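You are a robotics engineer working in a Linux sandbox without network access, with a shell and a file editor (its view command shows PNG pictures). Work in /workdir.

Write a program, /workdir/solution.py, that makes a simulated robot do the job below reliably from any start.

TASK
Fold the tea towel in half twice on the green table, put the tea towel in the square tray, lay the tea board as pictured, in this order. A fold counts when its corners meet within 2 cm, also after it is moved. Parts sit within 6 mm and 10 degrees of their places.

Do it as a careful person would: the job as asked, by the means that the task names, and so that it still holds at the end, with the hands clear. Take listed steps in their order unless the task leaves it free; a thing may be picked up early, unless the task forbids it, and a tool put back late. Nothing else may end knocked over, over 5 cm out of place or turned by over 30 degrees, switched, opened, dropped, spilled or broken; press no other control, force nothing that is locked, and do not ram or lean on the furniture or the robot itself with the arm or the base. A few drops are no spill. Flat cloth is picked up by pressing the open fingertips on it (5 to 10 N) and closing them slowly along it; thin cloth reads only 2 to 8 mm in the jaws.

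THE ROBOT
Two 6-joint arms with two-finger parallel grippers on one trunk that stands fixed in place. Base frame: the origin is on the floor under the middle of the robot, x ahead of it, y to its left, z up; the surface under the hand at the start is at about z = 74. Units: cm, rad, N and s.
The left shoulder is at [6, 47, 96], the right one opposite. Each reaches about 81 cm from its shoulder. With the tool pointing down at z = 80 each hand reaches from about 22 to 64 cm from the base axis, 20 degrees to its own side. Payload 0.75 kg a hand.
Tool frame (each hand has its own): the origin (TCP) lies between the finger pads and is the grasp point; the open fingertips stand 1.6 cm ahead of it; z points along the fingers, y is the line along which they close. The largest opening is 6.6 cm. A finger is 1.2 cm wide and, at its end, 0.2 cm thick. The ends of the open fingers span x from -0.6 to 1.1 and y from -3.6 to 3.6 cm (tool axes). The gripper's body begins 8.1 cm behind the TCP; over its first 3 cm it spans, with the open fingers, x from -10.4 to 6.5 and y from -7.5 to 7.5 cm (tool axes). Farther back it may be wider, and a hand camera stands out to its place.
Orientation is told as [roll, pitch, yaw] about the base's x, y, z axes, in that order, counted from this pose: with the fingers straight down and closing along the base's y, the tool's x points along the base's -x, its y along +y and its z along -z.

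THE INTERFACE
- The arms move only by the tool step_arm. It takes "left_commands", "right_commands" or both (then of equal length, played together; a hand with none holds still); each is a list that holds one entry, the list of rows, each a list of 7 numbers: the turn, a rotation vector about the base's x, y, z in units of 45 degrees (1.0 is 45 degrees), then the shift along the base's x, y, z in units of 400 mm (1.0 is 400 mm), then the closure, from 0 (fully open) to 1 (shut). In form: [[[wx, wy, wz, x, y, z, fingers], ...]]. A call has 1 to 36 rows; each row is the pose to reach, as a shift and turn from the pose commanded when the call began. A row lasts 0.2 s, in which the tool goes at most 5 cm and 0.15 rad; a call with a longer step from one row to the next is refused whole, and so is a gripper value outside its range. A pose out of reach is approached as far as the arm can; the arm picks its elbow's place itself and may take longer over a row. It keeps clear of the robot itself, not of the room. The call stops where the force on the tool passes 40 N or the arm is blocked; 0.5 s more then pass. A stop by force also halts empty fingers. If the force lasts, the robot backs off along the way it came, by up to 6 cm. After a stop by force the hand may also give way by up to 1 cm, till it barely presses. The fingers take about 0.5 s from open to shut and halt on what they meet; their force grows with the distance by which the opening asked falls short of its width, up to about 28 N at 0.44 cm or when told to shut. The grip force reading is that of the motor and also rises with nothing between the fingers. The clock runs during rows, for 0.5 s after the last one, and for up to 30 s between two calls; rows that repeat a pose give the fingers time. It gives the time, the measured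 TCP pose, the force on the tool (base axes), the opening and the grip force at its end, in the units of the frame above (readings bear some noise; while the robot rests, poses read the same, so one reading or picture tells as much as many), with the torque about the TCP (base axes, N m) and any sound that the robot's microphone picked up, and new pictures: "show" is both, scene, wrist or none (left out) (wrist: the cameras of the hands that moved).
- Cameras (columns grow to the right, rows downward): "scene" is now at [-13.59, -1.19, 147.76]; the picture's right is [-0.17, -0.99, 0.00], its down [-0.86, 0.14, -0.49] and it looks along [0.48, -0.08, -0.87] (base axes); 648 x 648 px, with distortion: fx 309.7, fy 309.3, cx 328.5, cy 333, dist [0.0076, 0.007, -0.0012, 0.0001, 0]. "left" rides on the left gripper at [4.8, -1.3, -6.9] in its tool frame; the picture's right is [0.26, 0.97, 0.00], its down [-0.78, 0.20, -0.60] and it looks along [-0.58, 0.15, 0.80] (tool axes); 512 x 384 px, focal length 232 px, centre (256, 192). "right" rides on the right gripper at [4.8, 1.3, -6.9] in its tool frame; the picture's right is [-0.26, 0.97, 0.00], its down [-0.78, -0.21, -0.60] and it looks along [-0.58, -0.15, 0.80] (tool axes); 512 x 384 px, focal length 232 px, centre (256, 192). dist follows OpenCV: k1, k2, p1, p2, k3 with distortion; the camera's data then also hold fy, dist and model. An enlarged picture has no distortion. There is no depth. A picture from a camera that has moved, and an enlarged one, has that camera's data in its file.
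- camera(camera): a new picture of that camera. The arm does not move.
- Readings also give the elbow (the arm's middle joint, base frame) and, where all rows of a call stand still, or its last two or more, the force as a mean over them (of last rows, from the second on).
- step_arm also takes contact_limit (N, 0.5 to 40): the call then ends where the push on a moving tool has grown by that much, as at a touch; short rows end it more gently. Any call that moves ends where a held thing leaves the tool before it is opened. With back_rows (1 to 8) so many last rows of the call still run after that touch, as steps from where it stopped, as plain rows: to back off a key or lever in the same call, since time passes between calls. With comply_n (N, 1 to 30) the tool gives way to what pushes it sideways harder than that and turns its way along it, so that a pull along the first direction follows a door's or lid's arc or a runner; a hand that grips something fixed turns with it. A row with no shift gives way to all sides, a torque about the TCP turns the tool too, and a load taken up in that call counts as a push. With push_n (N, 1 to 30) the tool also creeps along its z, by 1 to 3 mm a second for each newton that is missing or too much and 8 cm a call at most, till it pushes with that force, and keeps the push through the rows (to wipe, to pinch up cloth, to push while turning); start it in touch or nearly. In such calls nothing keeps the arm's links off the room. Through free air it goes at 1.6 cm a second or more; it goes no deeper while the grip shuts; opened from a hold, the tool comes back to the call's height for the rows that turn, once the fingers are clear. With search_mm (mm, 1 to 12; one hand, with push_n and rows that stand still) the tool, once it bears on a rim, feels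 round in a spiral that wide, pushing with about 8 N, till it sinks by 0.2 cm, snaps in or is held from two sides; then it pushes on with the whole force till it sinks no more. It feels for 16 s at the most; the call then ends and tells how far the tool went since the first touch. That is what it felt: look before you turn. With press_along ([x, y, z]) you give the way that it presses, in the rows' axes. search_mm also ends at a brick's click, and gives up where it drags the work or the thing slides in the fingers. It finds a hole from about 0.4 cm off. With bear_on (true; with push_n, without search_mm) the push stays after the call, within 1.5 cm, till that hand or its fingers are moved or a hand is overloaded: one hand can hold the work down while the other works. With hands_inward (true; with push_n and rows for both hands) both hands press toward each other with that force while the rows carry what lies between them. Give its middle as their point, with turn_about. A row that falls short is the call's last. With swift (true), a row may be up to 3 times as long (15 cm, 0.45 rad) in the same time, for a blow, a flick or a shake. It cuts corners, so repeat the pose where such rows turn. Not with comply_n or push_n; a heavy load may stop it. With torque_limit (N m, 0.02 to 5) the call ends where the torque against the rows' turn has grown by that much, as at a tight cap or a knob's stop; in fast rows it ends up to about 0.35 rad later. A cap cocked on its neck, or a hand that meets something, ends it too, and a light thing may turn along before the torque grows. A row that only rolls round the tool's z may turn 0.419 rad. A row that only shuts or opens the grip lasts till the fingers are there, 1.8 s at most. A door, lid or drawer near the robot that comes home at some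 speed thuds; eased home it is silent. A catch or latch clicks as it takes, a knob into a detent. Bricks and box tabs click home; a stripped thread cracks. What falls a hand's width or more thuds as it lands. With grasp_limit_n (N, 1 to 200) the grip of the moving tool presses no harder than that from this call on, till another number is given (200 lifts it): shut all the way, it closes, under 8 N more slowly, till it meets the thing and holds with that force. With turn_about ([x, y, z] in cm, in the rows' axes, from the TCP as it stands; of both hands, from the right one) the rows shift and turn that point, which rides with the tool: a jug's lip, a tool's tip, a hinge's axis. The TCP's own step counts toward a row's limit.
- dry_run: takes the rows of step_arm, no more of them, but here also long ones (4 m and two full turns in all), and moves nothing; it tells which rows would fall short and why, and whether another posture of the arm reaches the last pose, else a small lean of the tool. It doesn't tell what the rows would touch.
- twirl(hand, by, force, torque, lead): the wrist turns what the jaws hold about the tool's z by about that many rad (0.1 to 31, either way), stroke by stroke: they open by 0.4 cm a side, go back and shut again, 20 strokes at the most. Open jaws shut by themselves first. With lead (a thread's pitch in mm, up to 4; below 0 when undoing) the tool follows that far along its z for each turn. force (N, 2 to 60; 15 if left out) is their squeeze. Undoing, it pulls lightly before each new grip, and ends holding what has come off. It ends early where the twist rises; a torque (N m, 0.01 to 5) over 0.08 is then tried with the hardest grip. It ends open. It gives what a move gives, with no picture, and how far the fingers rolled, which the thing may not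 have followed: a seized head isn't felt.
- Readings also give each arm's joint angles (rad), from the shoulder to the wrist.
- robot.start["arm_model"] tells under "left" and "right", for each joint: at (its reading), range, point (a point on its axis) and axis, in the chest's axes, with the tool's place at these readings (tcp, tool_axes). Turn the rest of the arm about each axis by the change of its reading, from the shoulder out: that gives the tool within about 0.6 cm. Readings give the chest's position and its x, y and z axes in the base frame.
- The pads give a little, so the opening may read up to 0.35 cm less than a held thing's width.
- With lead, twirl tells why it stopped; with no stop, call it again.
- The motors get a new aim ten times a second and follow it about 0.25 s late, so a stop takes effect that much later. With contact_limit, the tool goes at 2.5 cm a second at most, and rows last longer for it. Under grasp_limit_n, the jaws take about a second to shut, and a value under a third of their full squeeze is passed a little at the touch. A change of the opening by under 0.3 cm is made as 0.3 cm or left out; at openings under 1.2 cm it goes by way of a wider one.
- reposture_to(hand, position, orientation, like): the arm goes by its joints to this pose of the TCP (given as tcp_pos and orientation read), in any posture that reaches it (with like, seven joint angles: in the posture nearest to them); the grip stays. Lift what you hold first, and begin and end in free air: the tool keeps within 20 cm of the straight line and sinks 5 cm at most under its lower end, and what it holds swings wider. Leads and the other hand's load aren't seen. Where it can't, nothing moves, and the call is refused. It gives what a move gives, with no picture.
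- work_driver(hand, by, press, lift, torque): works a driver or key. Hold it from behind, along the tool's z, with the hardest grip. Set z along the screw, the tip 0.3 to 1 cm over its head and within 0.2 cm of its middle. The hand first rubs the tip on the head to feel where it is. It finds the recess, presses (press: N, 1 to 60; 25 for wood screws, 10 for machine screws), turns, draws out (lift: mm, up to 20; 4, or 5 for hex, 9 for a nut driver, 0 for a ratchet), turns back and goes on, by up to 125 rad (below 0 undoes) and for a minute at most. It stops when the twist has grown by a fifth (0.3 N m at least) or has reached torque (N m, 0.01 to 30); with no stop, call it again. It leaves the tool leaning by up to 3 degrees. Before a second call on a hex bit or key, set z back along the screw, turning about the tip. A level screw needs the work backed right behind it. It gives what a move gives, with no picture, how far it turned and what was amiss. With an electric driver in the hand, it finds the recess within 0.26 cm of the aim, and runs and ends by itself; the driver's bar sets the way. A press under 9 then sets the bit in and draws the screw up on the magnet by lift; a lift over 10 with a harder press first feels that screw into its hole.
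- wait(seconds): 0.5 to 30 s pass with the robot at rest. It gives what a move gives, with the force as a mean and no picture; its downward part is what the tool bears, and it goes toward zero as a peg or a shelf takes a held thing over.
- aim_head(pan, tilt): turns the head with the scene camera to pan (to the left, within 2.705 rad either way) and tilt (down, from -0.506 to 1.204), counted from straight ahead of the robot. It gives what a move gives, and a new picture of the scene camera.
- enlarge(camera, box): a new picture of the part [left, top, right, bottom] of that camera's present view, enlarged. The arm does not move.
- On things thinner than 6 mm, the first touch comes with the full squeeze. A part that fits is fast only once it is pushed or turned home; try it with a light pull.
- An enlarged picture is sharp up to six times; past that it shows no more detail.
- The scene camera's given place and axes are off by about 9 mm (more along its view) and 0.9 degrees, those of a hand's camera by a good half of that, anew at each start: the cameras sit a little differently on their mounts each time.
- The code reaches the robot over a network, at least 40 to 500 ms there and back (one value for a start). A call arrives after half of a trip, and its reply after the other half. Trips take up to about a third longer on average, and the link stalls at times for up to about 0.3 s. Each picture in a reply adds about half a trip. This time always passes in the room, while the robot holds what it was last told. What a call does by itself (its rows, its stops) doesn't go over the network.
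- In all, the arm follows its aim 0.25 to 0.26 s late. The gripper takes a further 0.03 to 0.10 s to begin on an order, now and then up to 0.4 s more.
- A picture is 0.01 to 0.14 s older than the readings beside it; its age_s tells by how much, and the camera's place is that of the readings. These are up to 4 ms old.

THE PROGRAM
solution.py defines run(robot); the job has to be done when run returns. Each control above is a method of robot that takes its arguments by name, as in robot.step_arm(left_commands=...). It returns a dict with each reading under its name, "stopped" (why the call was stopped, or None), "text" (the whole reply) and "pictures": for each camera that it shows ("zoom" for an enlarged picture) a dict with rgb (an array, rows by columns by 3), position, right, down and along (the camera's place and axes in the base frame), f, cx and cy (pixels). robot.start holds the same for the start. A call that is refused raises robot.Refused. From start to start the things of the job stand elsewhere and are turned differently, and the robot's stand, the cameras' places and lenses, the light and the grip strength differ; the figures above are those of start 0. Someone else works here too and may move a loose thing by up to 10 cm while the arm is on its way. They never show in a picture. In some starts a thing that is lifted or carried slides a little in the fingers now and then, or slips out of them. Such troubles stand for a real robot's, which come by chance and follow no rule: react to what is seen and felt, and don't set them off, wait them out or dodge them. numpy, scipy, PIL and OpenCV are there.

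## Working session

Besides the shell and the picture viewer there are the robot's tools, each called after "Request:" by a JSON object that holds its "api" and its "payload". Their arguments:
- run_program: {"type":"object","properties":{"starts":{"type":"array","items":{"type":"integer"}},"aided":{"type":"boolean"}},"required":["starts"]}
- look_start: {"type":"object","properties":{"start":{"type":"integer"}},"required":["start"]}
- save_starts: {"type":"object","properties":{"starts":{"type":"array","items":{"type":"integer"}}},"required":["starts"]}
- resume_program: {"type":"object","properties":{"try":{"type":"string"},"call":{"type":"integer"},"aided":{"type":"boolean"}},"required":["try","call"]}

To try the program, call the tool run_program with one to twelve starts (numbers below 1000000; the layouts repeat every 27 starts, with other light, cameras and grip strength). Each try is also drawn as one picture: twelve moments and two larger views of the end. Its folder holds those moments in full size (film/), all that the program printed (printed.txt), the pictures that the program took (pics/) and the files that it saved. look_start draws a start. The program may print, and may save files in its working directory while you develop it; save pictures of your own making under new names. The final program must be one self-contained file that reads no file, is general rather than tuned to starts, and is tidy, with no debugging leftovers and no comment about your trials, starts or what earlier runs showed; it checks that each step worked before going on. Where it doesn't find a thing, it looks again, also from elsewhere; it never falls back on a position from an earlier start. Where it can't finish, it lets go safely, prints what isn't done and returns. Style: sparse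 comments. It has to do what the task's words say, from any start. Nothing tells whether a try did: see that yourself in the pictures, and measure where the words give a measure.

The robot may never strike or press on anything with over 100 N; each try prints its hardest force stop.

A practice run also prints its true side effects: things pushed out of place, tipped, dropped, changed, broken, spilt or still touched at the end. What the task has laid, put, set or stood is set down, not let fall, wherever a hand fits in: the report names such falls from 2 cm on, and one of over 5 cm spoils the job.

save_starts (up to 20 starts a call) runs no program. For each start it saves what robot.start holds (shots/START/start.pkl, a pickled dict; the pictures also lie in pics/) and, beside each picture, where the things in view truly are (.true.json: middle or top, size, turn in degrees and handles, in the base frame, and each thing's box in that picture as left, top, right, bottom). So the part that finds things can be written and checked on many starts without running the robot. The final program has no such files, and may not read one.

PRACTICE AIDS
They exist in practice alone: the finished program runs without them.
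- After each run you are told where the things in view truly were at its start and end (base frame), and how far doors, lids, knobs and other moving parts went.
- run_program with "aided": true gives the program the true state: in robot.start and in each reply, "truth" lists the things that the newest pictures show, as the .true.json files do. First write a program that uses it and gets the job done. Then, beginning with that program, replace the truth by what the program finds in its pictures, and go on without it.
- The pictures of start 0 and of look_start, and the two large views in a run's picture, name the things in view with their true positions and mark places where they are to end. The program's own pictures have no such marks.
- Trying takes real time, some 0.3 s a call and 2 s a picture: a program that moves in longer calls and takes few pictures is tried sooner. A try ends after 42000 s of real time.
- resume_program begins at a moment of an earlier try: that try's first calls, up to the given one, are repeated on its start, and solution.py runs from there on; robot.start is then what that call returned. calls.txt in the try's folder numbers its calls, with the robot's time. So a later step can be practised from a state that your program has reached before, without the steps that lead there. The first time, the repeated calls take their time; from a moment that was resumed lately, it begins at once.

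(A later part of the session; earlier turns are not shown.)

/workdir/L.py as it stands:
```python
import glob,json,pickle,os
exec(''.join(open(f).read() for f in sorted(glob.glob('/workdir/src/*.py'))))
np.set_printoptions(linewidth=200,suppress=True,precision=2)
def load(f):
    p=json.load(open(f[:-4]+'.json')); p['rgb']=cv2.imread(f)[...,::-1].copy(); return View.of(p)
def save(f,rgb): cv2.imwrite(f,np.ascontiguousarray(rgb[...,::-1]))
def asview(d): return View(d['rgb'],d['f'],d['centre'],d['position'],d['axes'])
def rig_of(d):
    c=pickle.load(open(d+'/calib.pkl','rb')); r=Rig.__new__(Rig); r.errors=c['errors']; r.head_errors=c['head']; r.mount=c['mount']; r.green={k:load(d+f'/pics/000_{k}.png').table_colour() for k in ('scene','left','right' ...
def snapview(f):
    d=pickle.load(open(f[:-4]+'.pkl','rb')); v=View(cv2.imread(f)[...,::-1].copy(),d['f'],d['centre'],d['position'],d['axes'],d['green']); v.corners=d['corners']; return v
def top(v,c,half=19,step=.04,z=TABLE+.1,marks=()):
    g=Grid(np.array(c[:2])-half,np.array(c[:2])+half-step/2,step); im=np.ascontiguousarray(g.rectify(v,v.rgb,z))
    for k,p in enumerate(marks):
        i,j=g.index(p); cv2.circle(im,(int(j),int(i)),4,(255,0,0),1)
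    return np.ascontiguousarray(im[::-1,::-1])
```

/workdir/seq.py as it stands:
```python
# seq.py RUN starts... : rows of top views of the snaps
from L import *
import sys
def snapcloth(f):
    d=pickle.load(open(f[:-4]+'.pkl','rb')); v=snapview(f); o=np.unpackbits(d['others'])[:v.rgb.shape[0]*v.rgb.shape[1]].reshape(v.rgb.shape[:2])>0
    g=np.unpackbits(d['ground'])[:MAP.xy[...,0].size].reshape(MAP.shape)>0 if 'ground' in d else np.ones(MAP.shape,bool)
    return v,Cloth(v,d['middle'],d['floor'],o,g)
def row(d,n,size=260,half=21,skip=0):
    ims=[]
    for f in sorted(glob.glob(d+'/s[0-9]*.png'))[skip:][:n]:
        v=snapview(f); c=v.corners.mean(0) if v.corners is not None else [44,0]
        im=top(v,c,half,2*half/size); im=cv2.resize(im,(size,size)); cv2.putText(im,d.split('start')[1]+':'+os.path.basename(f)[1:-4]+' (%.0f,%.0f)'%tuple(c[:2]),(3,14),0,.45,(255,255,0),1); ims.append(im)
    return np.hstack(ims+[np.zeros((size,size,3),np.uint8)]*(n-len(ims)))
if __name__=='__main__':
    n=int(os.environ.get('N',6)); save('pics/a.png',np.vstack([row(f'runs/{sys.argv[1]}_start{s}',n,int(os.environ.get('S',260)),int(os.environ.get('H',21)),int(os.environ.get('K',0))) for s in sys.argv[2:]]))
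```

Request:
{"api": "run_program", "payload": {"starts": [0,2,3,4,7,9,13,14,17,18,21,24], "aided": true}}

```text
start 0: the program ran to its end; ended at 409 s after 238 calls; force stops 0; side effects: none; picture: runs/068_start0/film.png
truly, at the start (base frame, cm): tea towel middle [51.6, -11.9, 75.8], its own corners [[45.7, -4.6, 74.1], [46.5, -14.3, 74.1], [60.8, -20.5, 74.1], [60.4, -1.5, 74.1]], 34% lying open; green table top [58.8, 15.0, 74.0], turned 90.0 degrees; basket top [58.9, 24.0, 74.5], turned -91.0 degrees; bamboo tea board middle [44.6, -37.8, 75.1], turned -85.0 degrees; cup stand middle [30.4, 26.9, 74.6], turned 100.0 degrees; celadon cup middle [38.9, 29.9, 76.0], turned -96.0 degrees; cup stand middle [38.1, 2.0, 74.6], turned 83.0 degrees; celadon cup middle [40.8, 17.5, 76.0], turned 118.0 degrees; cup stand middle [30.4, 16.2, 74.6], turned 74.0 degrees; celadon cup middle [39.6, -19.7, 76.0], turned 100.0 degrees; small clay pot middle [76.0, -44.0, 76.8], turned -60.0 degrees; steel infuser middle [50.8, -0.4, 75.8], turned 100.0 degrees; clay lid middle [65.2, -36.2, 75.5], turned -104.0 degrees; thumb nut middle [30.8, 38.0, 74.5], turned -90.0 degrees; thumb nut middle [35.8, 38.0, 74.5], turned -90.0 degrees; square tray middle [58.9, 24.0, 75.5], turned -91.0 degrees
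truly, at the end (base frame, cm): tea towel middle [47.3, -7.0, 74.1], its own corners [[37.9, 10.9, 74.1], [29.8, -16.4, 74.3], [56.9, -24.9, 74.1], [62.3, 1.5, 74.1]], 99% lying open; green table top [58.8, 15.0, 74.0], turned 90.0 degrees; basket top [58.9, 24.0, 74.5], turned -91.0 degrees; bamboo tea board middle [44.6, -37.8, 75.1], turned -85.0 degrees; cup stand middle [30.4, 26.9, 74.6], turned 100.0 degrees; celadon cup middle [38.9, 29.9, 76.0], turned -96.0 degrees; cup stand middle [64.1, -50.1, 74.6], turned 23.0 degrees; celadon cup middle [40.8, 17.5, 76.0], turned 118.0 degrees; cup stand middle [30.4, 16.2, 74.6], turned 74.0 degrees; celadon cup middle [29.0, -24.2, 76.0], turned 100.0 degrees; small clay pot middle [76.0, -44.0, 76.8], turned -60.0 degrees; steel infuser middle [44.1, 24.3, 75.8], turned 81.0 degrees; clay lid middle [65.2, -36.2, 75.5], turned -104.0 degrees; thumb nut middle [30.8, 43.0, 74.5], turned -90.0 degrees; cell clamp middle [32.8, 49.2, 74.4], turned -90.0 degrees; thumb nut middle [35.8, 43.0, 74.5], turned -90.0 degrees
trouble enough

start 2: the program ran to its end; ended at 546 s after 307 calls; force stops 0; side effects: none; picture: runs/068_start2/film.png
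truly, at the start (base frame, cm): tea towel middle [52.6, -2.4, 76.0], its own corners [[41.3, 5.8, 74.8], [54.7, -3.3, 74.1], [62.6, -10.3, 74.2], [54.3, 6.4, 74.1]], 33% lying open; green table top [58.8, 25.0, 74.0], turned 90.0 degrees; basket top [55.7, 33.0, 74.5], turned -81.0 degrees; bamboo tea board middle [45.1, -33.5, 75.1], turned -91.0 degrees; cup stand middle [30.5, 36.7, 74.6], turned -94.0 degrees; celadon cup middle [47.8, 10.4, 76.0], turned -24.0 degrees; cup stand middle [36.9, -8.2, 74.6], turned -47.0 degrees; celadon cup middle [65.6, 14.3, 76.0], turned 52.0 degrees; cup stand middle [36.0, 23.2, 74.6], turned -150.0 degrees; celadon cup middle [33.5, 14.0, 76.0], turned 173.0 degrees; small clay pot middle [68.7, -35.1, 76.8], turned -85.0 degrees; steel infuser middle [52.9, -14.3, 75.8], turned 27.0 degrees; clay lid middle [64.7, -16.0, 75.5], turned -56.0 degrees; square tray middle [55.7, 33.0, 75.5], turned -81.0 degrees
truly, at the end (base frame, cm): tea towel middle [42.8, -2.8, 74.4], its own corners [[29.5, 8.8, 74.2], [30.3, -6.9, 74.3], [55.3, -3.0, 75.1], [57.1, 8.6, 74.2]], 70% lying open; green table top [58.8, 25.0, 74.0], turned 90.0 degrees; basket top [55.7, 33.0, 74.5], turned -81.0 degrees; bamboo tea board middle [45.1, -33.5, 75.1], turned -91.0 degrees; cup stand middle [30.5, 36.7, 74.6], turned -94.0 degrees; celadon cup middle [38.7, 38.6, 76.0], turned 6.0 degrees; cup stand middle [40.5, 30.6, 74.6], turned 33.0 degrees; celadon cup middle [65.6, 14.3, 76.0], turned 52.0 degrees; cup stand middle [36.0, 23.2, 74.6], turned -150.0 degrees; celadon cup middle [29.2, 27.7, 76.0], turned -177.0 degrees; small clay pot middle [68.7, -35.1, 76.8], turned -85.0 degrees; steel infuser middle [53.0, -19.5, 75.8], turned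 28.0 degrees; clay lid middle [64.7, -16.0, 75.5], turned -56.0 degrees; thumb nut middle [30.8, 48.0, 74.5], turned -90.0 degrees; thumb nut middle [35.8, 48.0, 74.5], turned -90.0 degrees; thumb nut middle [30.8, 53.0, 74.5], turned -90.0 degrees
trouble enough

start 3: the program ran to its end; ended at 388 s after 254 calls; force stops 0; side effects: none; picture: runs/068_start3/film.png
truly, at the start (base frame, cm): tea towel middle [49.8, 0.8, 75.6], its own corners [[45.0, 6.6, 74.3], [45.0, -2.9, 74.1], [57.5, -6.3, 74.1], [60.0, 10.5, 74.1]], 34% lying open; green table top [58.8, 25.0, 74.0], turned 90.0 degrees; basket top [67.7, 32.2, 74.5], turned -72.0 degrees; bamboo tea board middle [43.8, -33.5, 75.1], turned -90.0 degrees; cup stand middle [40.7, 36.2, 74.6], turned -63.0 degrees; celadon cup middle [40.3, 26.6, 76.0], turned -166.0 degrees; cup stand middle [36.9, 13.0, 74.6], turned 34.0 degrees; celadon cup middle [53.2, 11.0, 76.0], turned 4.0 degrees; cup stand middle [38.0, -13.0, 74.6], turned 94.0 degrees; celadon cup middle [30.2, 22.6, 76.0], turned -152.0 degrees; small clay pot middle [72.4, -39.3, 76.8], turned 57.0 degrees; steel infuser middle [47.2, -12.2, 75.8], turned 70.0 degrees; clay lid middle [65.3, -21.0, 75.5], turned -42.0 degrees
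truly, at the end (base frame, cm): tea towel middle [41.8, -8.4, 74.2], its own corners [[23.4, -0.3, 74.2], [37.0, -20.3, 74.1], [59.9, -17.2, 74.1], [50.3, 9.5, 74.1]], 96% lying open; green table top [58.8, 25.0, 74.0], turned 90.0 degrees; basket top [67.7, 32.2, 74.5], turned -72.0 degrees; bamboo tea board middle [43.9, -34.1, 75.1], turned -89.0 degrees; cup stand middle [40.7, 36.2, 74.6], turned -63.0 degrees; celadon cup middle [40.3, 26.6, 76.0], turned -166.0 degrees; cup stand middle [33.1, 30.6, 74.6], turned 33.0 degrees; celadon cup middle [47.7, 30.3, 76.0], turned 45.0 degrees; cup stand middle [63.3, -40.0, 74.6], turned 54.0 degrees; celadon cup middle [30.2, 22.6, 76.0], turned -152.0 degrees; small clay pot middle [72.4, -39.3, 76.8], turned 57.0 degrees; steel infuser middle [50.8, 23.2, 75.8], turned 39.0 degrees; clay lid middle [65.3, -21.0, 75.5], turned -42.0 degrees; thumb nut middle [30.8, 48.0, 74.5], turned -90.0 degrees; thumb nut middle [35.8, 48.0, 74.5], turned -90.0 degrees; thumb nut middle [30.8, 53.0, 74.5], turned -90.0 degrees
trouble enough

start 4: the program ran to its end; ended at 448 s after 243 calls; force stops 0; side effects: none; picture: runs/068_start4/film.png
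truly, at the start (base frame, cm): tea towel middle [46.6, 3.1, 75.8], its own corners [[40.7, 10.4, 74.1], [41.5, 0.7, 74.1], [55.8, -5.5, 74.1], [55.4, 13.5, 74.1]], 34% lying open; green table top [53.8, 30.0, 74.0], turned 90.0 degrees; basket top [41.5, 38.1, 74.5], turned -85.0 degrees; bamboo tea board middle [40.7, -20.4, 75.1], turned 92.0 degrees; cup stand middle [22.6, 33.6, 74.6], turned 172.0 degrees; celadon cup middle [60.9, 22.3, 76.0], turned 113.0 degrees; cup stand middle [31.6, 6.0, 74.6], turned 159.0 degrees; celadon cup middle [52.8, 20.5, 76.0], turned -7.0 degrees; cup stand middle [29.8, 16.6, 74.6], turned -100.0 degrees; celadon cup middle [39.4, 17.8, 76.0], turned 163.0 degrees; small clay pot middle [72.2, -31.2, 76.8], turned 138.0 degrees; steel infuser middle [44.8, -39.0, 75.8], turned -159.0 degrees; clay lid middle [60.8, -14.1, 75.5], turned -99.0 degrees; square tray middle [41.5, 38.1, 75.5], turned -85.0 degrees; orange fuse middle [47.3, 55.5, 75.1], turned -90.0 degrees; circuit board middle [38.8, 55.5, 75.0], turned -90.0 degrees
truly, at the end (base frame, cm): tea towel middle [43.0, 38.9, 75.1], its own corners [[34.2, 31.6, 74.6], [35.2, 33.1, 74.6], [38.0, 32.9, 74.6], [37.9, 32.9, 75.1]], 29% lying open; green table top [53.8, 30.0, 74.0], turned 90.0 degrees; basket top [41.5, 38.1, 74.5], turned -85.0 degrees; bamboo tea board middle [40.7, -20.4, 75.1], turned 92.0 degrees; cup stand middle [22.6, 33.6, 74.6], turned 172.0 degrees; celadon cup middle [64.9, 43.2, 76.0], turned 103.0 degrees; cup stand middle [58.1, 38.8, 74.6], turned -172.0 degrees; celadon cup middle [57.7, 47.0, 76.0], turned 13.0 degrees; cup stand middle [51.6, -35.3, 74.6], turned 94.0 degrees; celadon cup middle [59.2, 30.6, 76.0], turned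 -178.0 degrees; small clay pot middle [72.2, -31.2, 76.8], turned 138.0 degrees; steel infuser middle [44.8, -39.0, 75.8], turned -159.0 degrees; clay lid middle [60.8, -14.1, 75.5], turned -99.0 degrees; thumb nut middle [30.8, 53.0, 74.5], turned -90.0 degrees; thumb nut middle [25.8, 53.0, 74.5], turned -90.0 degrees; square tray middle [41.5, 38.1, 75.5], turned -85.0 degrees
flat after 4 [27.6, 28.2, 28.4, 28.5, 39.1, 40.6]
fold1 right T=c3 [0.8, 1.6]
fold2 4.8 c3(1.5,2.0,z0.4) c0(0.4,-2.7,z0.1) c1(-1.3,-1.3,z0.1) c2(-0.6,2.0,z0.1)
tray 4.0 c3(-0.1,1.6,z1.1) c0(0.8,-2.2,z0.6) c1(-0.6,-1.1,z0.6) c2(-0.1,1.7,z0.6)

start 7: the program ran to its end; ended at 374 s after 227 calls; force stops 0; side effects: none; picture: runs/068_start7/film.png
truly, at the start (base frame, cm): tea towel middle [46.6, -6.8, 75.8], its own corners [[40.7, 0.4, 74.1], [41.5, -9.3, 74.1], [55.8, -15.5, 74.1], [55.4, 3.5, 74.1]], 34% lying open; green table top [53.8, 20.0, 74.0], turned 90.0 degrees; basket top [52.6, 26.5, 74.5], turned -90.0 degrees; bamboo tea board middle [37.1, -31.2, 75.1], turned -3.0 degrees; cup stand middle [27.8, 21.9, 74.6], turned 163.0 degrees; celadon cup middle [32.1, 34.9, 76.0], turned -74.0 degrees; cup stand middle [33.3, -6.7, 74.6], turned -144.0 degrees; celadon cup middle [54.4, 7.4, 76.0], turned 84.0 degrees; cup stand middle [25.6, 3.5, 74.6], turned 75.0 degrees; celadon cup middle [36.4, 8.7, 76.0], turned 90.0 degrees; small clay pot middle [74.1, -36.3, 76.8], turned -171.0 degrees; steel infuser middle [59.9, -40.0, 75.8], turned -9.0 degrees; clay lid middle [63.9, -26.7, 75.5], turned 17.0 degrees; square tray middle [52.6, 26.5, 75.5], turned -90.0 degrees; thumb nut middle [30.8, 43.0, 74.5], turned -90.0 degrees
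truly, at the end (base frame, cm): tea towel middle [54.3, 28.9, 75.3], its own corners [[50.9, 22.9, 74.6], [47.5, 22.8, 75.0], [45.1, 22.2, 75.1], [48.9, 22.9, 74.6]], 28% lying open; green table top [53.8, 20.0, 74.0], turned 90.0 degrees; basket top [52.5, 27.1, 74.5], turned -89.0 degrees; bamboo tea board middle [37.1, -31.2, 75.1], turned -3.0 degrees; cup stand middle [27.8, 21.9, 74.6], turned 163.0 degrees; celadon cup middle [32.1, 34.9, 76.0], turned -74.0 degrees; cup stand middle [53.1, -23.6, 74.6], turned -174.0 degrees; celadon cup middle [27.6, 29.0, 76.0], turned 24.0 degrees; cup stand middle [52.5, -31.6, 74.6], turned -35.0 degrees; celadon cup middle [36.8, 23.2, 76.0], turned 100.0 degrees; small clay pot middle [74.1, -36.3, 76.8], turned -171.0 degrees; steel infuser middle [59.9, -40.0, 75.8], turned -9.0 degrees; clay lid middle [63.9, -26.7, 75.5], turned 17.0 degrees; thumb nut middle [30.8, 43.0, 74.5], turned -90.0 degrees; thumb nut middle [30.8, 48.0, 74.5], turned -90.0 degrees; thumb nut middle [25.8, 43.0, 74.5], turned -90.0 degrees
flat after 4 [27.7, 28.3, 28.3, 28.3, 39.1, 40.5]
fold1 left T=c1 [1.0, 2.9]
fold2 5.5 c1(1.2,0.1,z0.4) c2(0.2,-2.9,z0.4) c0(-1.1,2.4,z0.1) c3(-0.3,0.4,z0.1)
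tray 5.9 c1(-0.3,-0.4,z0.9) c2(1.2,-2.9,z0.8) c0(-0.7,2.6,z0.6) c3(-0.3,0.7,z0.6)
coax 5.9 c2(1.0,-2.9,z1.1) c1(0.0,-0.6,z1.0) c0(-0.7,2.7,z0.6) c3(-0.3,0.7,z0.6)

start 9: the program ran to its end; ended at 629 s after 329 calls; force stops 0; side effects: none; picture: runs/068_start9/film.png
truly, at the start (base frame, cm): tea towel middle [46.0, -16.0, 75.7], its own corners [[43.0, -7.9, 74.1], [47.5, -15.6, 74.1], [53.1, -25.1, 74.1], [53.6, -7.2, 74.1]], 36% lying open; green table top [58.8, 15.0, 74.0], turned 90.0 degrees; basket top [60.2, 25.4, 74.5], turned -85.0 degrees; bamboo tea board middle [41.8, -40.0, 75.1], turned -96.0 degrees; cup stand middle [40.1, 16.9, 74.6], turned 83.0 degrees; celadon cup middle [29.1, 16.2, 76.0], turned 101.0 degrees; cup stand middle [30.1, -7.5, 74.6], turned 42.0 degrees; celadon cup middle [53.4, 4.2, 76.0], turned -99.0 degrees; cup stand middle [30.1, 3.7, 74.6], turned 94.0 degrees; celadon cup middle [42.0, 5.3, 76.0], turned -24.0 degrees; small clay pot middle [63.0, -43.7, 76.8], turned -92.0 degrees; steel infuser middle [67.1, -16.3, 75.8], turned 3.0 degrees; clay lid middle [65.7, -30.7, 75.5], turned -67.0 degrees; thumb nut middle [35.8, 38.0, 74.5], turned -90.0 degrees; thumb nut middle [30.8, 38.0, 74.5], turned -90.0 degrees; square tray middle [60.2, 25.4, 75.5], turned -85.0 degrees
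truly, at the end (base frame, cm): tea towel middle [61.6, 26.9, 75.0], its own corners [[55.0, 20.7, 75.1], [54.5, 21.0, 75.7], [54.3, 20.4, 75.3], [56.5, 20.4, 74.6]], 26% lying open; green table top [58.8, 15.0, 74.0], turned 90.0 degrees; basket top [60.2, 25.4, 74.5], turned -85.0 degrees; bamboo tea board middle [41.8, -40.0, 75.1], turned -96.0 degrees; cup stand middle [40.1, 16.9, 74.6], turned 83.0 degrees; celadon cup middle [29.1, 16.2, 76.0], turned 101.0 degrees; cup stand middle [29.4, 29.0, 74.6], turned 12.0 degrees; celadon cup middle [44.1, 33.3, 76.0], turned -11.0 degrees; cup stand middle [42.1, 25.1, 74.6], turned 124.0 degrees; celadon cup middle [34.4, 22.5, 76.0], turned -13.0 degrees; small clay pot middle [63.0, -43.7, 76.8], turned -92.0 degrees; steel infuser middle [67.1, -16.3, 75.8], turned 3.0 degrees; clay lid middle [65.7, -30.7, 75.5], turned -67.0 degrees; thumb nut middle [30.8, 43.0, 74.5], turned -90.0 degrees; thumb nut middle [35.8, 43.0, 74.5], turned -90.0 degrees; cell clamp middle [32.8, 49.2, 74.4], turned -90.0 degrees
flat after 11 [28.0, 28.1, 28.3, 28.4, 39.7, 40.1]
fold1 left T=c1 [1.2, 2.3]
fold2 2.3 c1(0.5,-0.1,z0.5) c3(-0.5,1.1,z0.3) c0(-0.9,-0.2,z0.2) c2(0.9,-0.7,z0.1)
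tray 2.0 c1(-0.8,-0.3,z1.5) c3(0.5,1.1,z1.0) c0(0.2,-0.0,z0.9) c2(0.1,-0.7,z0.7)
coax 2.4 c1(-0.3,-0.6,z1.7) c2(0.3,-0.7,z1.3) c0(-0.1,-0.1,z1.1) c3(0.1,1.4,z0.6)

start 13: the program ran to its end; ended at 476 s after 258 calls; force stops 0; side effects: none; picture: runs/068_start13/film.png
truly, at the start (base frame, cm): tea towel middle [54.6, -8.8, 75.4], its own corners [[50.2, -1.6, 74.1], [51.8, -10.6, 74.1], [62.6, -17.7, 74.3], [64.0, 1.9, 74.1]], 43% lying open; green table top [58.8, 20.0, 74.0], turned 90.0 degrees; basket top [61.5, 28.4, 74.5], turned -78.0 degrees; bamboo tea board middle [42.7, -31.5, 75.1], turned -79.0 degrees; cup stand middle [30.3, 34.3, 74.6], turned 171.0 degrees; celadon cup middle [43.4, 32.1, 76.0], turned -180.0 degrees; cup stand middle [40.2, 10.9, 74.6], turned 31.0 degrees; celadon cup middle [32.6, 22.8, 76.0], turned -145.0 degrees; cup stand middle [36.6, 1.8, 74.6], turned 81.0 degrees; celadon cup middle [39.2, -7.2, 76.0], turned 75.0 degrees; small clay pot middle [70.6, -42.0, 76.8], turned 163.0 degrees; steel infuser middle [52.3, 6.0, 75.8], turned 8.0 degrees; clay lid middle [65.0, -17.5, 75.5], turned -80.0 degrees; thumb nut middle [35.8, 43.0, 74.5], turned -90.0 degrees; thumb nut middle [30.8, 43.0, 74.5], turned -90.0 degrees; square tray middle [61.5, 28.4, 75.5], turned -78.0 degrees
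truly, at the end (base frame, cm): tea towel middle [44.3, -2.6, 74.2], its own corners [[31.1, 12.0, 75.2], [31.1, -15.3, 75.2], [55.6, -17.0, 74.1], [58.3, 10.7, 74.3]], 92% lying open; green table top [58.8, 20.0, 74.0], turned 90.0 degrees; basket top [61.5, 28.4, 74.5], turned -78.0 degrees; bamboo tea board middle [42.7, -31.5, 75.1], turned -79.0 degrees; cup stand middle [30.3, 34.3, 74.6], turned 171.0 degrees; celadon cup middle [43.4, 32.1, 76.0], turned -180.0 degrees; cup stand middle [41.0, 22.3, 74.6], turned 41.0 degrees; celadon cup middle [32.6, 22.8, 76.0], turned -145.0 degrees; cup stand middle [36.8, 29.6, 74.6], turned 166.0 degrees; celadon cup middle [49.3, -45.7, 76.0], turned 26.0 degrees; small clay pot middle [70.6, -42.0, 76.8], turned 163.0 degrees; steel infuser middle [38.0, 37.5, 75.8], turned 81.0 degrees; clay lid middle [65.0, -17.5, 75.5], turned -80.0 degrees; thumb nut middle [30.8, 43.0, 74.5], turned -90.0 degrees; thumb nut middle [30.8, 48.0, 74.5], turned -90.0 degrees; thumb nut middle [35.8, 43.0, 74.5], turned -90.0 degrees
trouble enough

start 14: the program ran to its end; ended at 480 s after 282 calls; force stops 0; side effects: none; picture: runs/068_start14/film.png
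truly, at the start (base frame, cm): tea towel middle [50.2, -4.2, 75.9], its own corners [[45.4, 4.7, 74.1], [46.4, -7.1, 74.1], [57.8, -11.8, 74.1], [59.2, 6.2, 74.1]], 34% lying open; green table top [58.8, 25.0, 74.0], turned 90.0 degrees; basket top [56.6, 32.5, 74.5], turned -88.0 degrees; bamboo tea board middle [43.8, -33.5, 75.1], turned -90.0 degrees; cup stand middle [32.3, 32.2, 74.6], turned -50.0 degrees; celadon cup middle [33.9, 41.7, 76.0], turned 36.0 degrees; cup stand middle [35.4, 7.7, 74.6], turned -57.0 degrees; celadon cup middle [41.1, 33.1, 76.0], turned -87.0 degrees; cup stand middle [28.7, 20.9, 74.6], turned -93.0 degrees; celadon cup middle [50.2, 12.7, 76.0], turned 129.0 degrees; small clay pot middle [72.6, -35.0, 76.8], turned 148.0 degrees; steel infuser middle [64.6, 11.3, 75.8], turned 162.0 degrees; clay lid middle [51.5, -14.4, 75.5], turned 83.0 degrees; square tray middle [56.6, 32.5, 75.5], turned -88.0 degrees; thumb nut middle [35.8, 48.0, 74.5], turned -90.0 degrees; circuit board middle [43.8, 50.5, 75.0], turned -90.0 degrees
truly, at the end (base frame, cm): tea towel middle [57.8, 33.2, 75.0], its own corners [[52.2, 25.9, 74.6], [53.4, 25.5, 74.8], [53.1, 25.1, 74.6], [49.3, 27.2, 75.0]], 28% lying open; green table top [58.8, 25.0, 74.0], turned 90.0 degrees; basket top [56.6, 32.5, 74.5], turned -88.0 degrees; bamboo tea board middle [43.8, -33.5, 75.1], turned -90.0 degrees; cup stand middle [32.3, 32.2, 74.6], turned -50.0 degrees; celadon cup middle [33.9, 41.7, 76.0], turned 36.0 degrees; cup stand middle [36.4, 23.7, 74.6], turned -47.0 degrees; celadon cup middle [41.1, 33.1, 76.0], turned -87.0 degrees; cup stand middle [28.7, 20.9, 74.6], turned -93.0 degrees; celadon cup middle [41.8, 40.5, 76.0], turned 129.0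 degrees; small clay pot middle [72.6, -35.0, 76.8], turned 148.0 degrees; steel infuser middle [64.6, 11.3, 75.8], turned 162.0 degrees; clay lid middle [63.5, -40.6, 75.5], turned 53.0 degrees; thumb nut middle [30.8, 48.0, 74.5], turned -90.0 degrees; thumb nut middle [35.8, 48.0, 74.5], turned -90.0 degrees; thumb nut middle [30.8, 53.0, 74.5], turned -90.0 degrees
flat after 8 [27.7, 28.2, 28.5, 28.5, 39.3, 40.5]
fold1 right T=c3 [1.3, 1.7]
fold2 3.8 c1(0.3,1.3,z0.3) c0(0.8,-0.1,z0.1) c2(0.4,0.7,z0.1) c3(-1.7,-1.9,z0.1)
iron 3.8 c1(0.3,1.3,z0.3) c0(0.8,-0.1,z0.1) c2(0.4,0.7,z0.1) c3(-1.7,-1.9,z0.1)
tray 3.5 c1(0.2,1.2,z0.8) c0(0.3,-0.2,z0.6) c2(0.7,0.9,z0.6) c3(-1.2,-2.0,z0.6)
coax 3.9 c3(-0.9,-2.4,z0.9) c1(0.2,1.3,z0.8) c0(0.0,0.1,z0.6) c2(0.7,1.1,z0.6)
coax 4.4 c3(-0.8,-2.9,z1.0) c1(0.2,1.5,z0.8) c0(-0.0,0.2,z0.6) c2(0.6,1.2,z0.6)

start 17: the program ran to its end; ended at 265 s after 163 calls; force stops 0; side effects: none; picture: runs/068_start17/film.png
truly, at the start (base frame, cm): tea towel middle [52.8, -2.7, 75.9], its own corners [[49.1, 4.6, 74.7], [49.1, -5.5, 74.1], [62.0, -9.1, 74.1], [63.1, 1.0, 74.6]], 31% lying open; green table top [58.8, 25.0, 74.0], turned 90.0 degrees; basket top [59.7, 20.8, 74.5], turned 176.0 degrees; bamboo tea board middle [43.8, -33.5, 75.1], turned -90.0 degrees; cup stand middle [43.0, 33.2, 74.6], turned -96.0 degrees; celadon cup middle [35.0, 27.8, 76.0], turned 96.0 degrees; cup stand middle [29.9, 15.7, 74.6], turned 92.0 degrees; celadon cup middle [29.2, -2.4, 76.0], turned -111.0 degrees; cup stand middle [37.9, 16.0, 74.6], turned 162.0 degrees; celadon cup middle [40.4, 7.9, 76.0], turned 95.0 degrees; small clay pot middle [73.6, -36.6, 76.8], turned 90.0 degrees; steel infuser middle [64.0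, -17.2, 75.8], turned -30.0 degrees; clay lid middle [40.0, -6.2, 75.5], turned -8.0 degrees; square tray middle [59.7, 20.8, 75.5], turned 176.0 degrees
truly, at the end (base frame, cm): tea towel middle [43.4, -0.7, 74.3], its own corners [[57.5, 6.0, 74.5], [29.3, 4.3, 74.4], [28.4, 5.1, 74.3], [56.7, 7.4, 74.1]], 50% lying open; green table top [58.8, 25.0, 74.0], turned 90.0 degrees; basket top [59.7, 20.8, 74.5], turned 176.0 degrees; bamboo tea board middle [43.8, -33.5, 75.1], turned -90.0 degrees; cup stand middle [43.0, 33.2, 74.6], turned -96.0 degrees; celadon cup middle [35.0, 27.8, 76.0], turned 96.0 degrees; cup stand middle [29.9, 15.7, 74.6], turned 92.0 degrees; celadon cup middle [29.1, 23.4, 76.0], turned -50.0 degrees; cup stand middle [37.9, 16.0, 74.6], turned 162.0 degrees; celadon cup middle [35.4, 35.7, 76.0], turned 124.0 degrees; small clay pot middle [73.6, -36.6, 76.8], turned 90.0 degrees; steel infuser middle [64.0, -17.2, 75.8], turned -30.0 degrees; clay lid middle [44.3, 20.9, 75.5], turned -8.0 degrees; thumb nut middle [30.8, 48.0, 74.5], turned -90.0 degrees; thumb nut middle [35.8, 48.0, 74.5], turned -90.0 degrees; thumb nut middle [30.8, 53.0, 74.5], turned -90.0 degrees
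flat after 4 [28.2, 28.3, 28.4, 28.4, 39.6, 40.5]

start 18: the program ran to its end; ended at 500 s after 277 calls; force stops 0; side effects: none; picture: runs/068_start18/film.png
truly, at the start (base frame, cm): tea towel middle [51.6, -11.8, 75.8], its own corners [[45.7, -4.6, 74.1], [46.5, -14.3, 74.1], [60.8, -20.5, 74.1], [60.4, -1.5, 74.1]], 34% lying open; green table top [58.8, 15.0, 74.0], turned 90.0 degrees; basket top [57.6, 12.7, 74.5], turned -12.0 degrees; bamboo tea board middle [42.0, -42.1, 75.1], turned -96.0 degrees; cup stand middle [65.3, 30.9, 74.6], turned -176.0 degrees; celadon cup middle [42.6, 30.9, 76.0], turned 112.0 degrees; cup stand middle [31.2, 27.1, 74.6], turned 148.0 degrees; celadon cup middle [40.7, 22.6, 76.0], turned -88.0 degrees; cup stand middle [37.8, -2.5, 74.6], turned -138.0 degrees; celadon cup middle [32.9, 12.2, 76.0], turned 34.0 degrees; small clay pot middle [71.8, -43.8, 76.8], turned 179.0 degrees; steel infuser middle [47.1, -21.9, 75.8], turned 56.0 degrees; clay lid middle [56.7, -25.6, 75.5], turned -26.0 degrees; square tray middle [57.6, 12.7, 75.5], turned -12.0 degrees; thumb nut middle [35.8, 38.0, 74.5], turned -90.0 degrees; thumb nut middle [30.8, 38.0, 74.5], turned -90.0 degrees
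truly, at the end (base frame, cm): tea towel middle [39.9, -12.5, 74.7], its own corners [[28.0, -5.4, 74.1], [51.9, -7.0, 74.1], [52.7, -6.9, 74.7], [28.5, -5.2, 74.2]], 41% lying open; green table top [58.8, 15.0, 74.0], turned 90.0 degrees; basket top [57.6, 12.7, 74.5], turned -12.0 degrees; bamboo tea board middle [42.0, -42.1, 75.1], turned -96.0 degrees; cup stand middle [65.3, 30.9, 74.6], turned -176.0 degrees; celadon cup middle [42.6, 30.9, 76.0], turned 112.0 degrees; cup stand middle [31.2, 27.1, 74.6], turned 148.0 degrees; celadon cup middle [40.7, 22.6, 76.0], turned -88.0 degrees; cup stand middle [29.2, 19.7, 74.6], turned -87.0 degrees; celadon cup middle [32.9, 12.2, 76.0], turned 34.0 degrees; small clay pot middle [71.8, -43.8, 76.8], turned 179.0 degrees; steel infuser middle [61.9, -40.0, 75.8], turned 15.0 degrees; clay lid middle [61.4, -47.7, 75.5], turned -46.0 degrees; thumb nut middle [30.8, 43.0, 74.5], turned -90.0 degrees; cell clamp middle [32.8, 49.2, 74.4], turned -90.0 degrees; thumb nut middle [35.8, 43.0, 74.5], turned -90.0 degrees
flat after 9 [27.8, 27.8, 28.1, 28.5, 39.0, 40.4]
fold1 right T=c3 [0.6, 1.2]

start 21: the program ran to its end; ended at 410 s after 236 calls; force stops 0; side effects: none; picture: runs/068_start21/film.png
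truly, at the start (base frame, cm): tea towel middle [49.3, -3.1, 75.6], its own corners [[38.1, 1.9, 76.2], [45.6, -5.1, 74.1], [58.8, -11.0, 74.1], [56.5, 8.2, 74.1]], 40% lying open; green table top [58.8, 25.0, 74.0], turned 90.0 degrees; basket top [60.7, 35.9, 74.5], turned -96.0 degrees; bamboo tea board middle [42.6, -31.4, 75.1], turned -89.0 degrees; cup stand middle [38.8, 14.8, 74.6], turned 118.0 degrees; celadon cup middle [29.0, 26.9, 76.0], turned -70.0 degrees; cup stand middle [36.3, 39.1, 74.6], turned -18.0 degrees; celadon cup middle [52.4, 16.1, 76.0], turned 98.0 degrees; cup stand middle [42.5, 23.9, 74.6], turned 107.0 degrees; celadon cup middle [35.8, 3.0, 76.0], turned 75.0 degrees; small clay pot middle [70.4, -36.2, 76.8], turned -6.0 degrees; steel infuser middle [49.1, -15.0, 75.8], turned 46.0 degrees; clay lid middle [66.9, -12.7, 75.5], turned -85.0 degrees; square tray middle [60.7, 35.9, 75.5], turned -96.0 degrees; thumb nut middle [35.8, 48.0, 74.5], turned -90.0 degrees; thumb nut middle [30.8, 48.0, 74.5], turned -90.0 degrees
truly, at the end (base frame, cm): tea towel middle [61.8, 37.0, 75.2], its own corners [[61.5, 31.7, 74.6], [56.5, 30.4, 75.6], [54.4, 28.5, 75.0], [56.0, 28.9, 74.6]], 28% lying open; green table top [58.8, 25.0, 74.0], turned 90.0 degrees; basket top [60.7, 35.9, 74.5], turned -96.0 degrees; bamboo tea board middle [42.6, -31.4, 75.1], turned -89.0 degrees; cup stand middle [36.6, 29.7, 74.6], turned 128.0 degrees; celadon cup middle [29.0, 26.9, 76.0], turned -70.0 degrees; cup stand middle [36.3, 39.1, 74.6], turned -18.0 degrees; celadon cup middle [44.4, 31.8, 76.0], turned 108.0 degrees; cup stand middle [42.5, 23.9, 74.6], turned 107.0 degrees; celadon cup middle [32.1, 19.5, 76.0], turned 84.0 degrees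; small clay pot middle [70.4, -36.2, 76.8], turned -6.0 degrees; steel infuser middle [62.2, -41.0, 75.8], turned 15.0 degrees; clay lid middle [66.9, -12.7, 75.5], turned -85.0 degrees; thumb nut middle [30.8, 48.0, 74.5], turned -90.0 degrees; thumb nut middle [35.8, 48.0, 74.5], turned -90.0 degrees; thumb nut middle [30.8, 53.0, 74.5], turned -90.0 degrees
flat after 4 [27.8, 28.2, 28.4, 28.6, 39.3, 40.6]
fold1 left T=c1 [2.5, 3.5]
fold2 13.3 c1(1.0,-1.1,z0.5) c2(1.1,-4.4,z0.3) c0(-2.6,8.4,z0.1) c3(0.4,-3.0,z0.1)
tray 7.4 c1(-1.2,-0.2,z1.2) c2(0.9,-2.8,z0.7) c0(-0.8,4.3,z0.6) c3(1.0,-1.3,z0.6)
coax 7.5 c1(-0.5,-0.2,z1.3) c2(0.9,-2.8,z0.7) c0(-1.1,4.4,z0.6) c3(0.7,-1.4,z0.6)
coax 7.8 c1(-0.6,-0.5,z1.6) c2(0.8,-2.9,z1.0) c0(-0.9,4.7,z0.6) c3(0.7,-1.3,z0.6)

start 24: the program ran to its end; ended at 665 s after 331 calls; force stops 0; side effects: none; picture: runs/068_start24/film.png
truly, at the start (base frame, cm): tea towel middle [51.6, -21.9, 75.8], its own corners [[45.7, -14.6, 74.1], [46.5, -24.3, 74.1], [60.8, -30.5, 74.1], [60.4, -11.5, 74.1]], 34% lying open; green table top [58.8, 5.0, 74.0], turned 90.0 degrees; basket top [58.0, 12.2, 74.5], turned 2.0 degrees; bamboo tea board middle [44.6, -42.0, 75.1], turned 89.0 degrees; cup stand middle [41.2, -0.6, 74.6], turned -108.0 degrees; celadon cup middle [38.1, 19.0, 76.0], turned -106.0 degrees; cup stand middle [35.6, -14.3, 74.6], turned 176.0 degrees; celadon cup middle [31.3, 6.6, 76.0], turned 116.0 degrees; cup stand middle [40.1, -25.6, 74.6], turned 77.0 degrees; celadon cup middle [53.0, -5.4, 76.0], turned 32.0 degrees; small clay pot middle [73.8, -55.8, 76.8], turned -139.0 degrees; steel infuser middle [66.1, -29.2, 75.8], turned -83.0 degrees; clay lid middle [67.0, -42.5, 75.5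], turned -86.0 degrees; thumb nut middle [35.8, 28.0, 74.5], turned -90.0 degrees; thumb nut middle [30.8, 28.0, 74.5], turned -90.0 degrees; square tray middle [58.0, 12.2, 75.5], turned 2.0 degrees
truly, at the end (base frame, cm): tea towel middle [43.2, -15.2, 74.7], its own corners [[57.4, -3.1, 74.7], [29.1, -2.1, 74.3], [32.2, -30.3, 74.1], [54.8, -21.1, 76.6]], 80% lying open; green table top [58.8, 5.0, 74.0], turned 90.0 degrees; basket top [58.0, 12.2, 74.5], turned 2.0 degrees; bamboo tea board middle [44.6, -42.0, 75.1], turned 89.0 degrees; cup stand middle [48.8, -57.6, 74.6], turned -168.0 degrees; celadon cup middle [38.1, 19.0, 76.0], turned -106.0 degrees; cup stand middle [32.6, -57.5, 74.6], turned 106.0 degrees; celadon cup middle [30.6, 16.6, 76.0], turned 126.0 degrees; cup stand middle [40.4, -57.3, 74.6], turned 27.0 degrees; celadon cup middle [60.9, -57.2, 76.0], turned -17.0 degrees; small clay pot middle [73.8, -55.8, 76.8], turned -139.0 degrees; steel infuser middle [66.1, -29.2, 75.8], turned -83.0 degrees; clay lid middle [67.0, -42.5, 75.5], turned -86.0 degrees; contact plate middle [32.8, 50.5, 75.5], turned -90.0 degrees; cell clamp middle [32.8, 44.0, 74.4], turned -90.0 degrees; contact plate middle [32.8, 54.5, 75.5], turned -90.0 degrees
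trouble enough
```

```bash
cd /workdir; N=12 S=160 python3 seq.py 068 0 2 3 13 24 9 14 18
```

```text
(no output)
```

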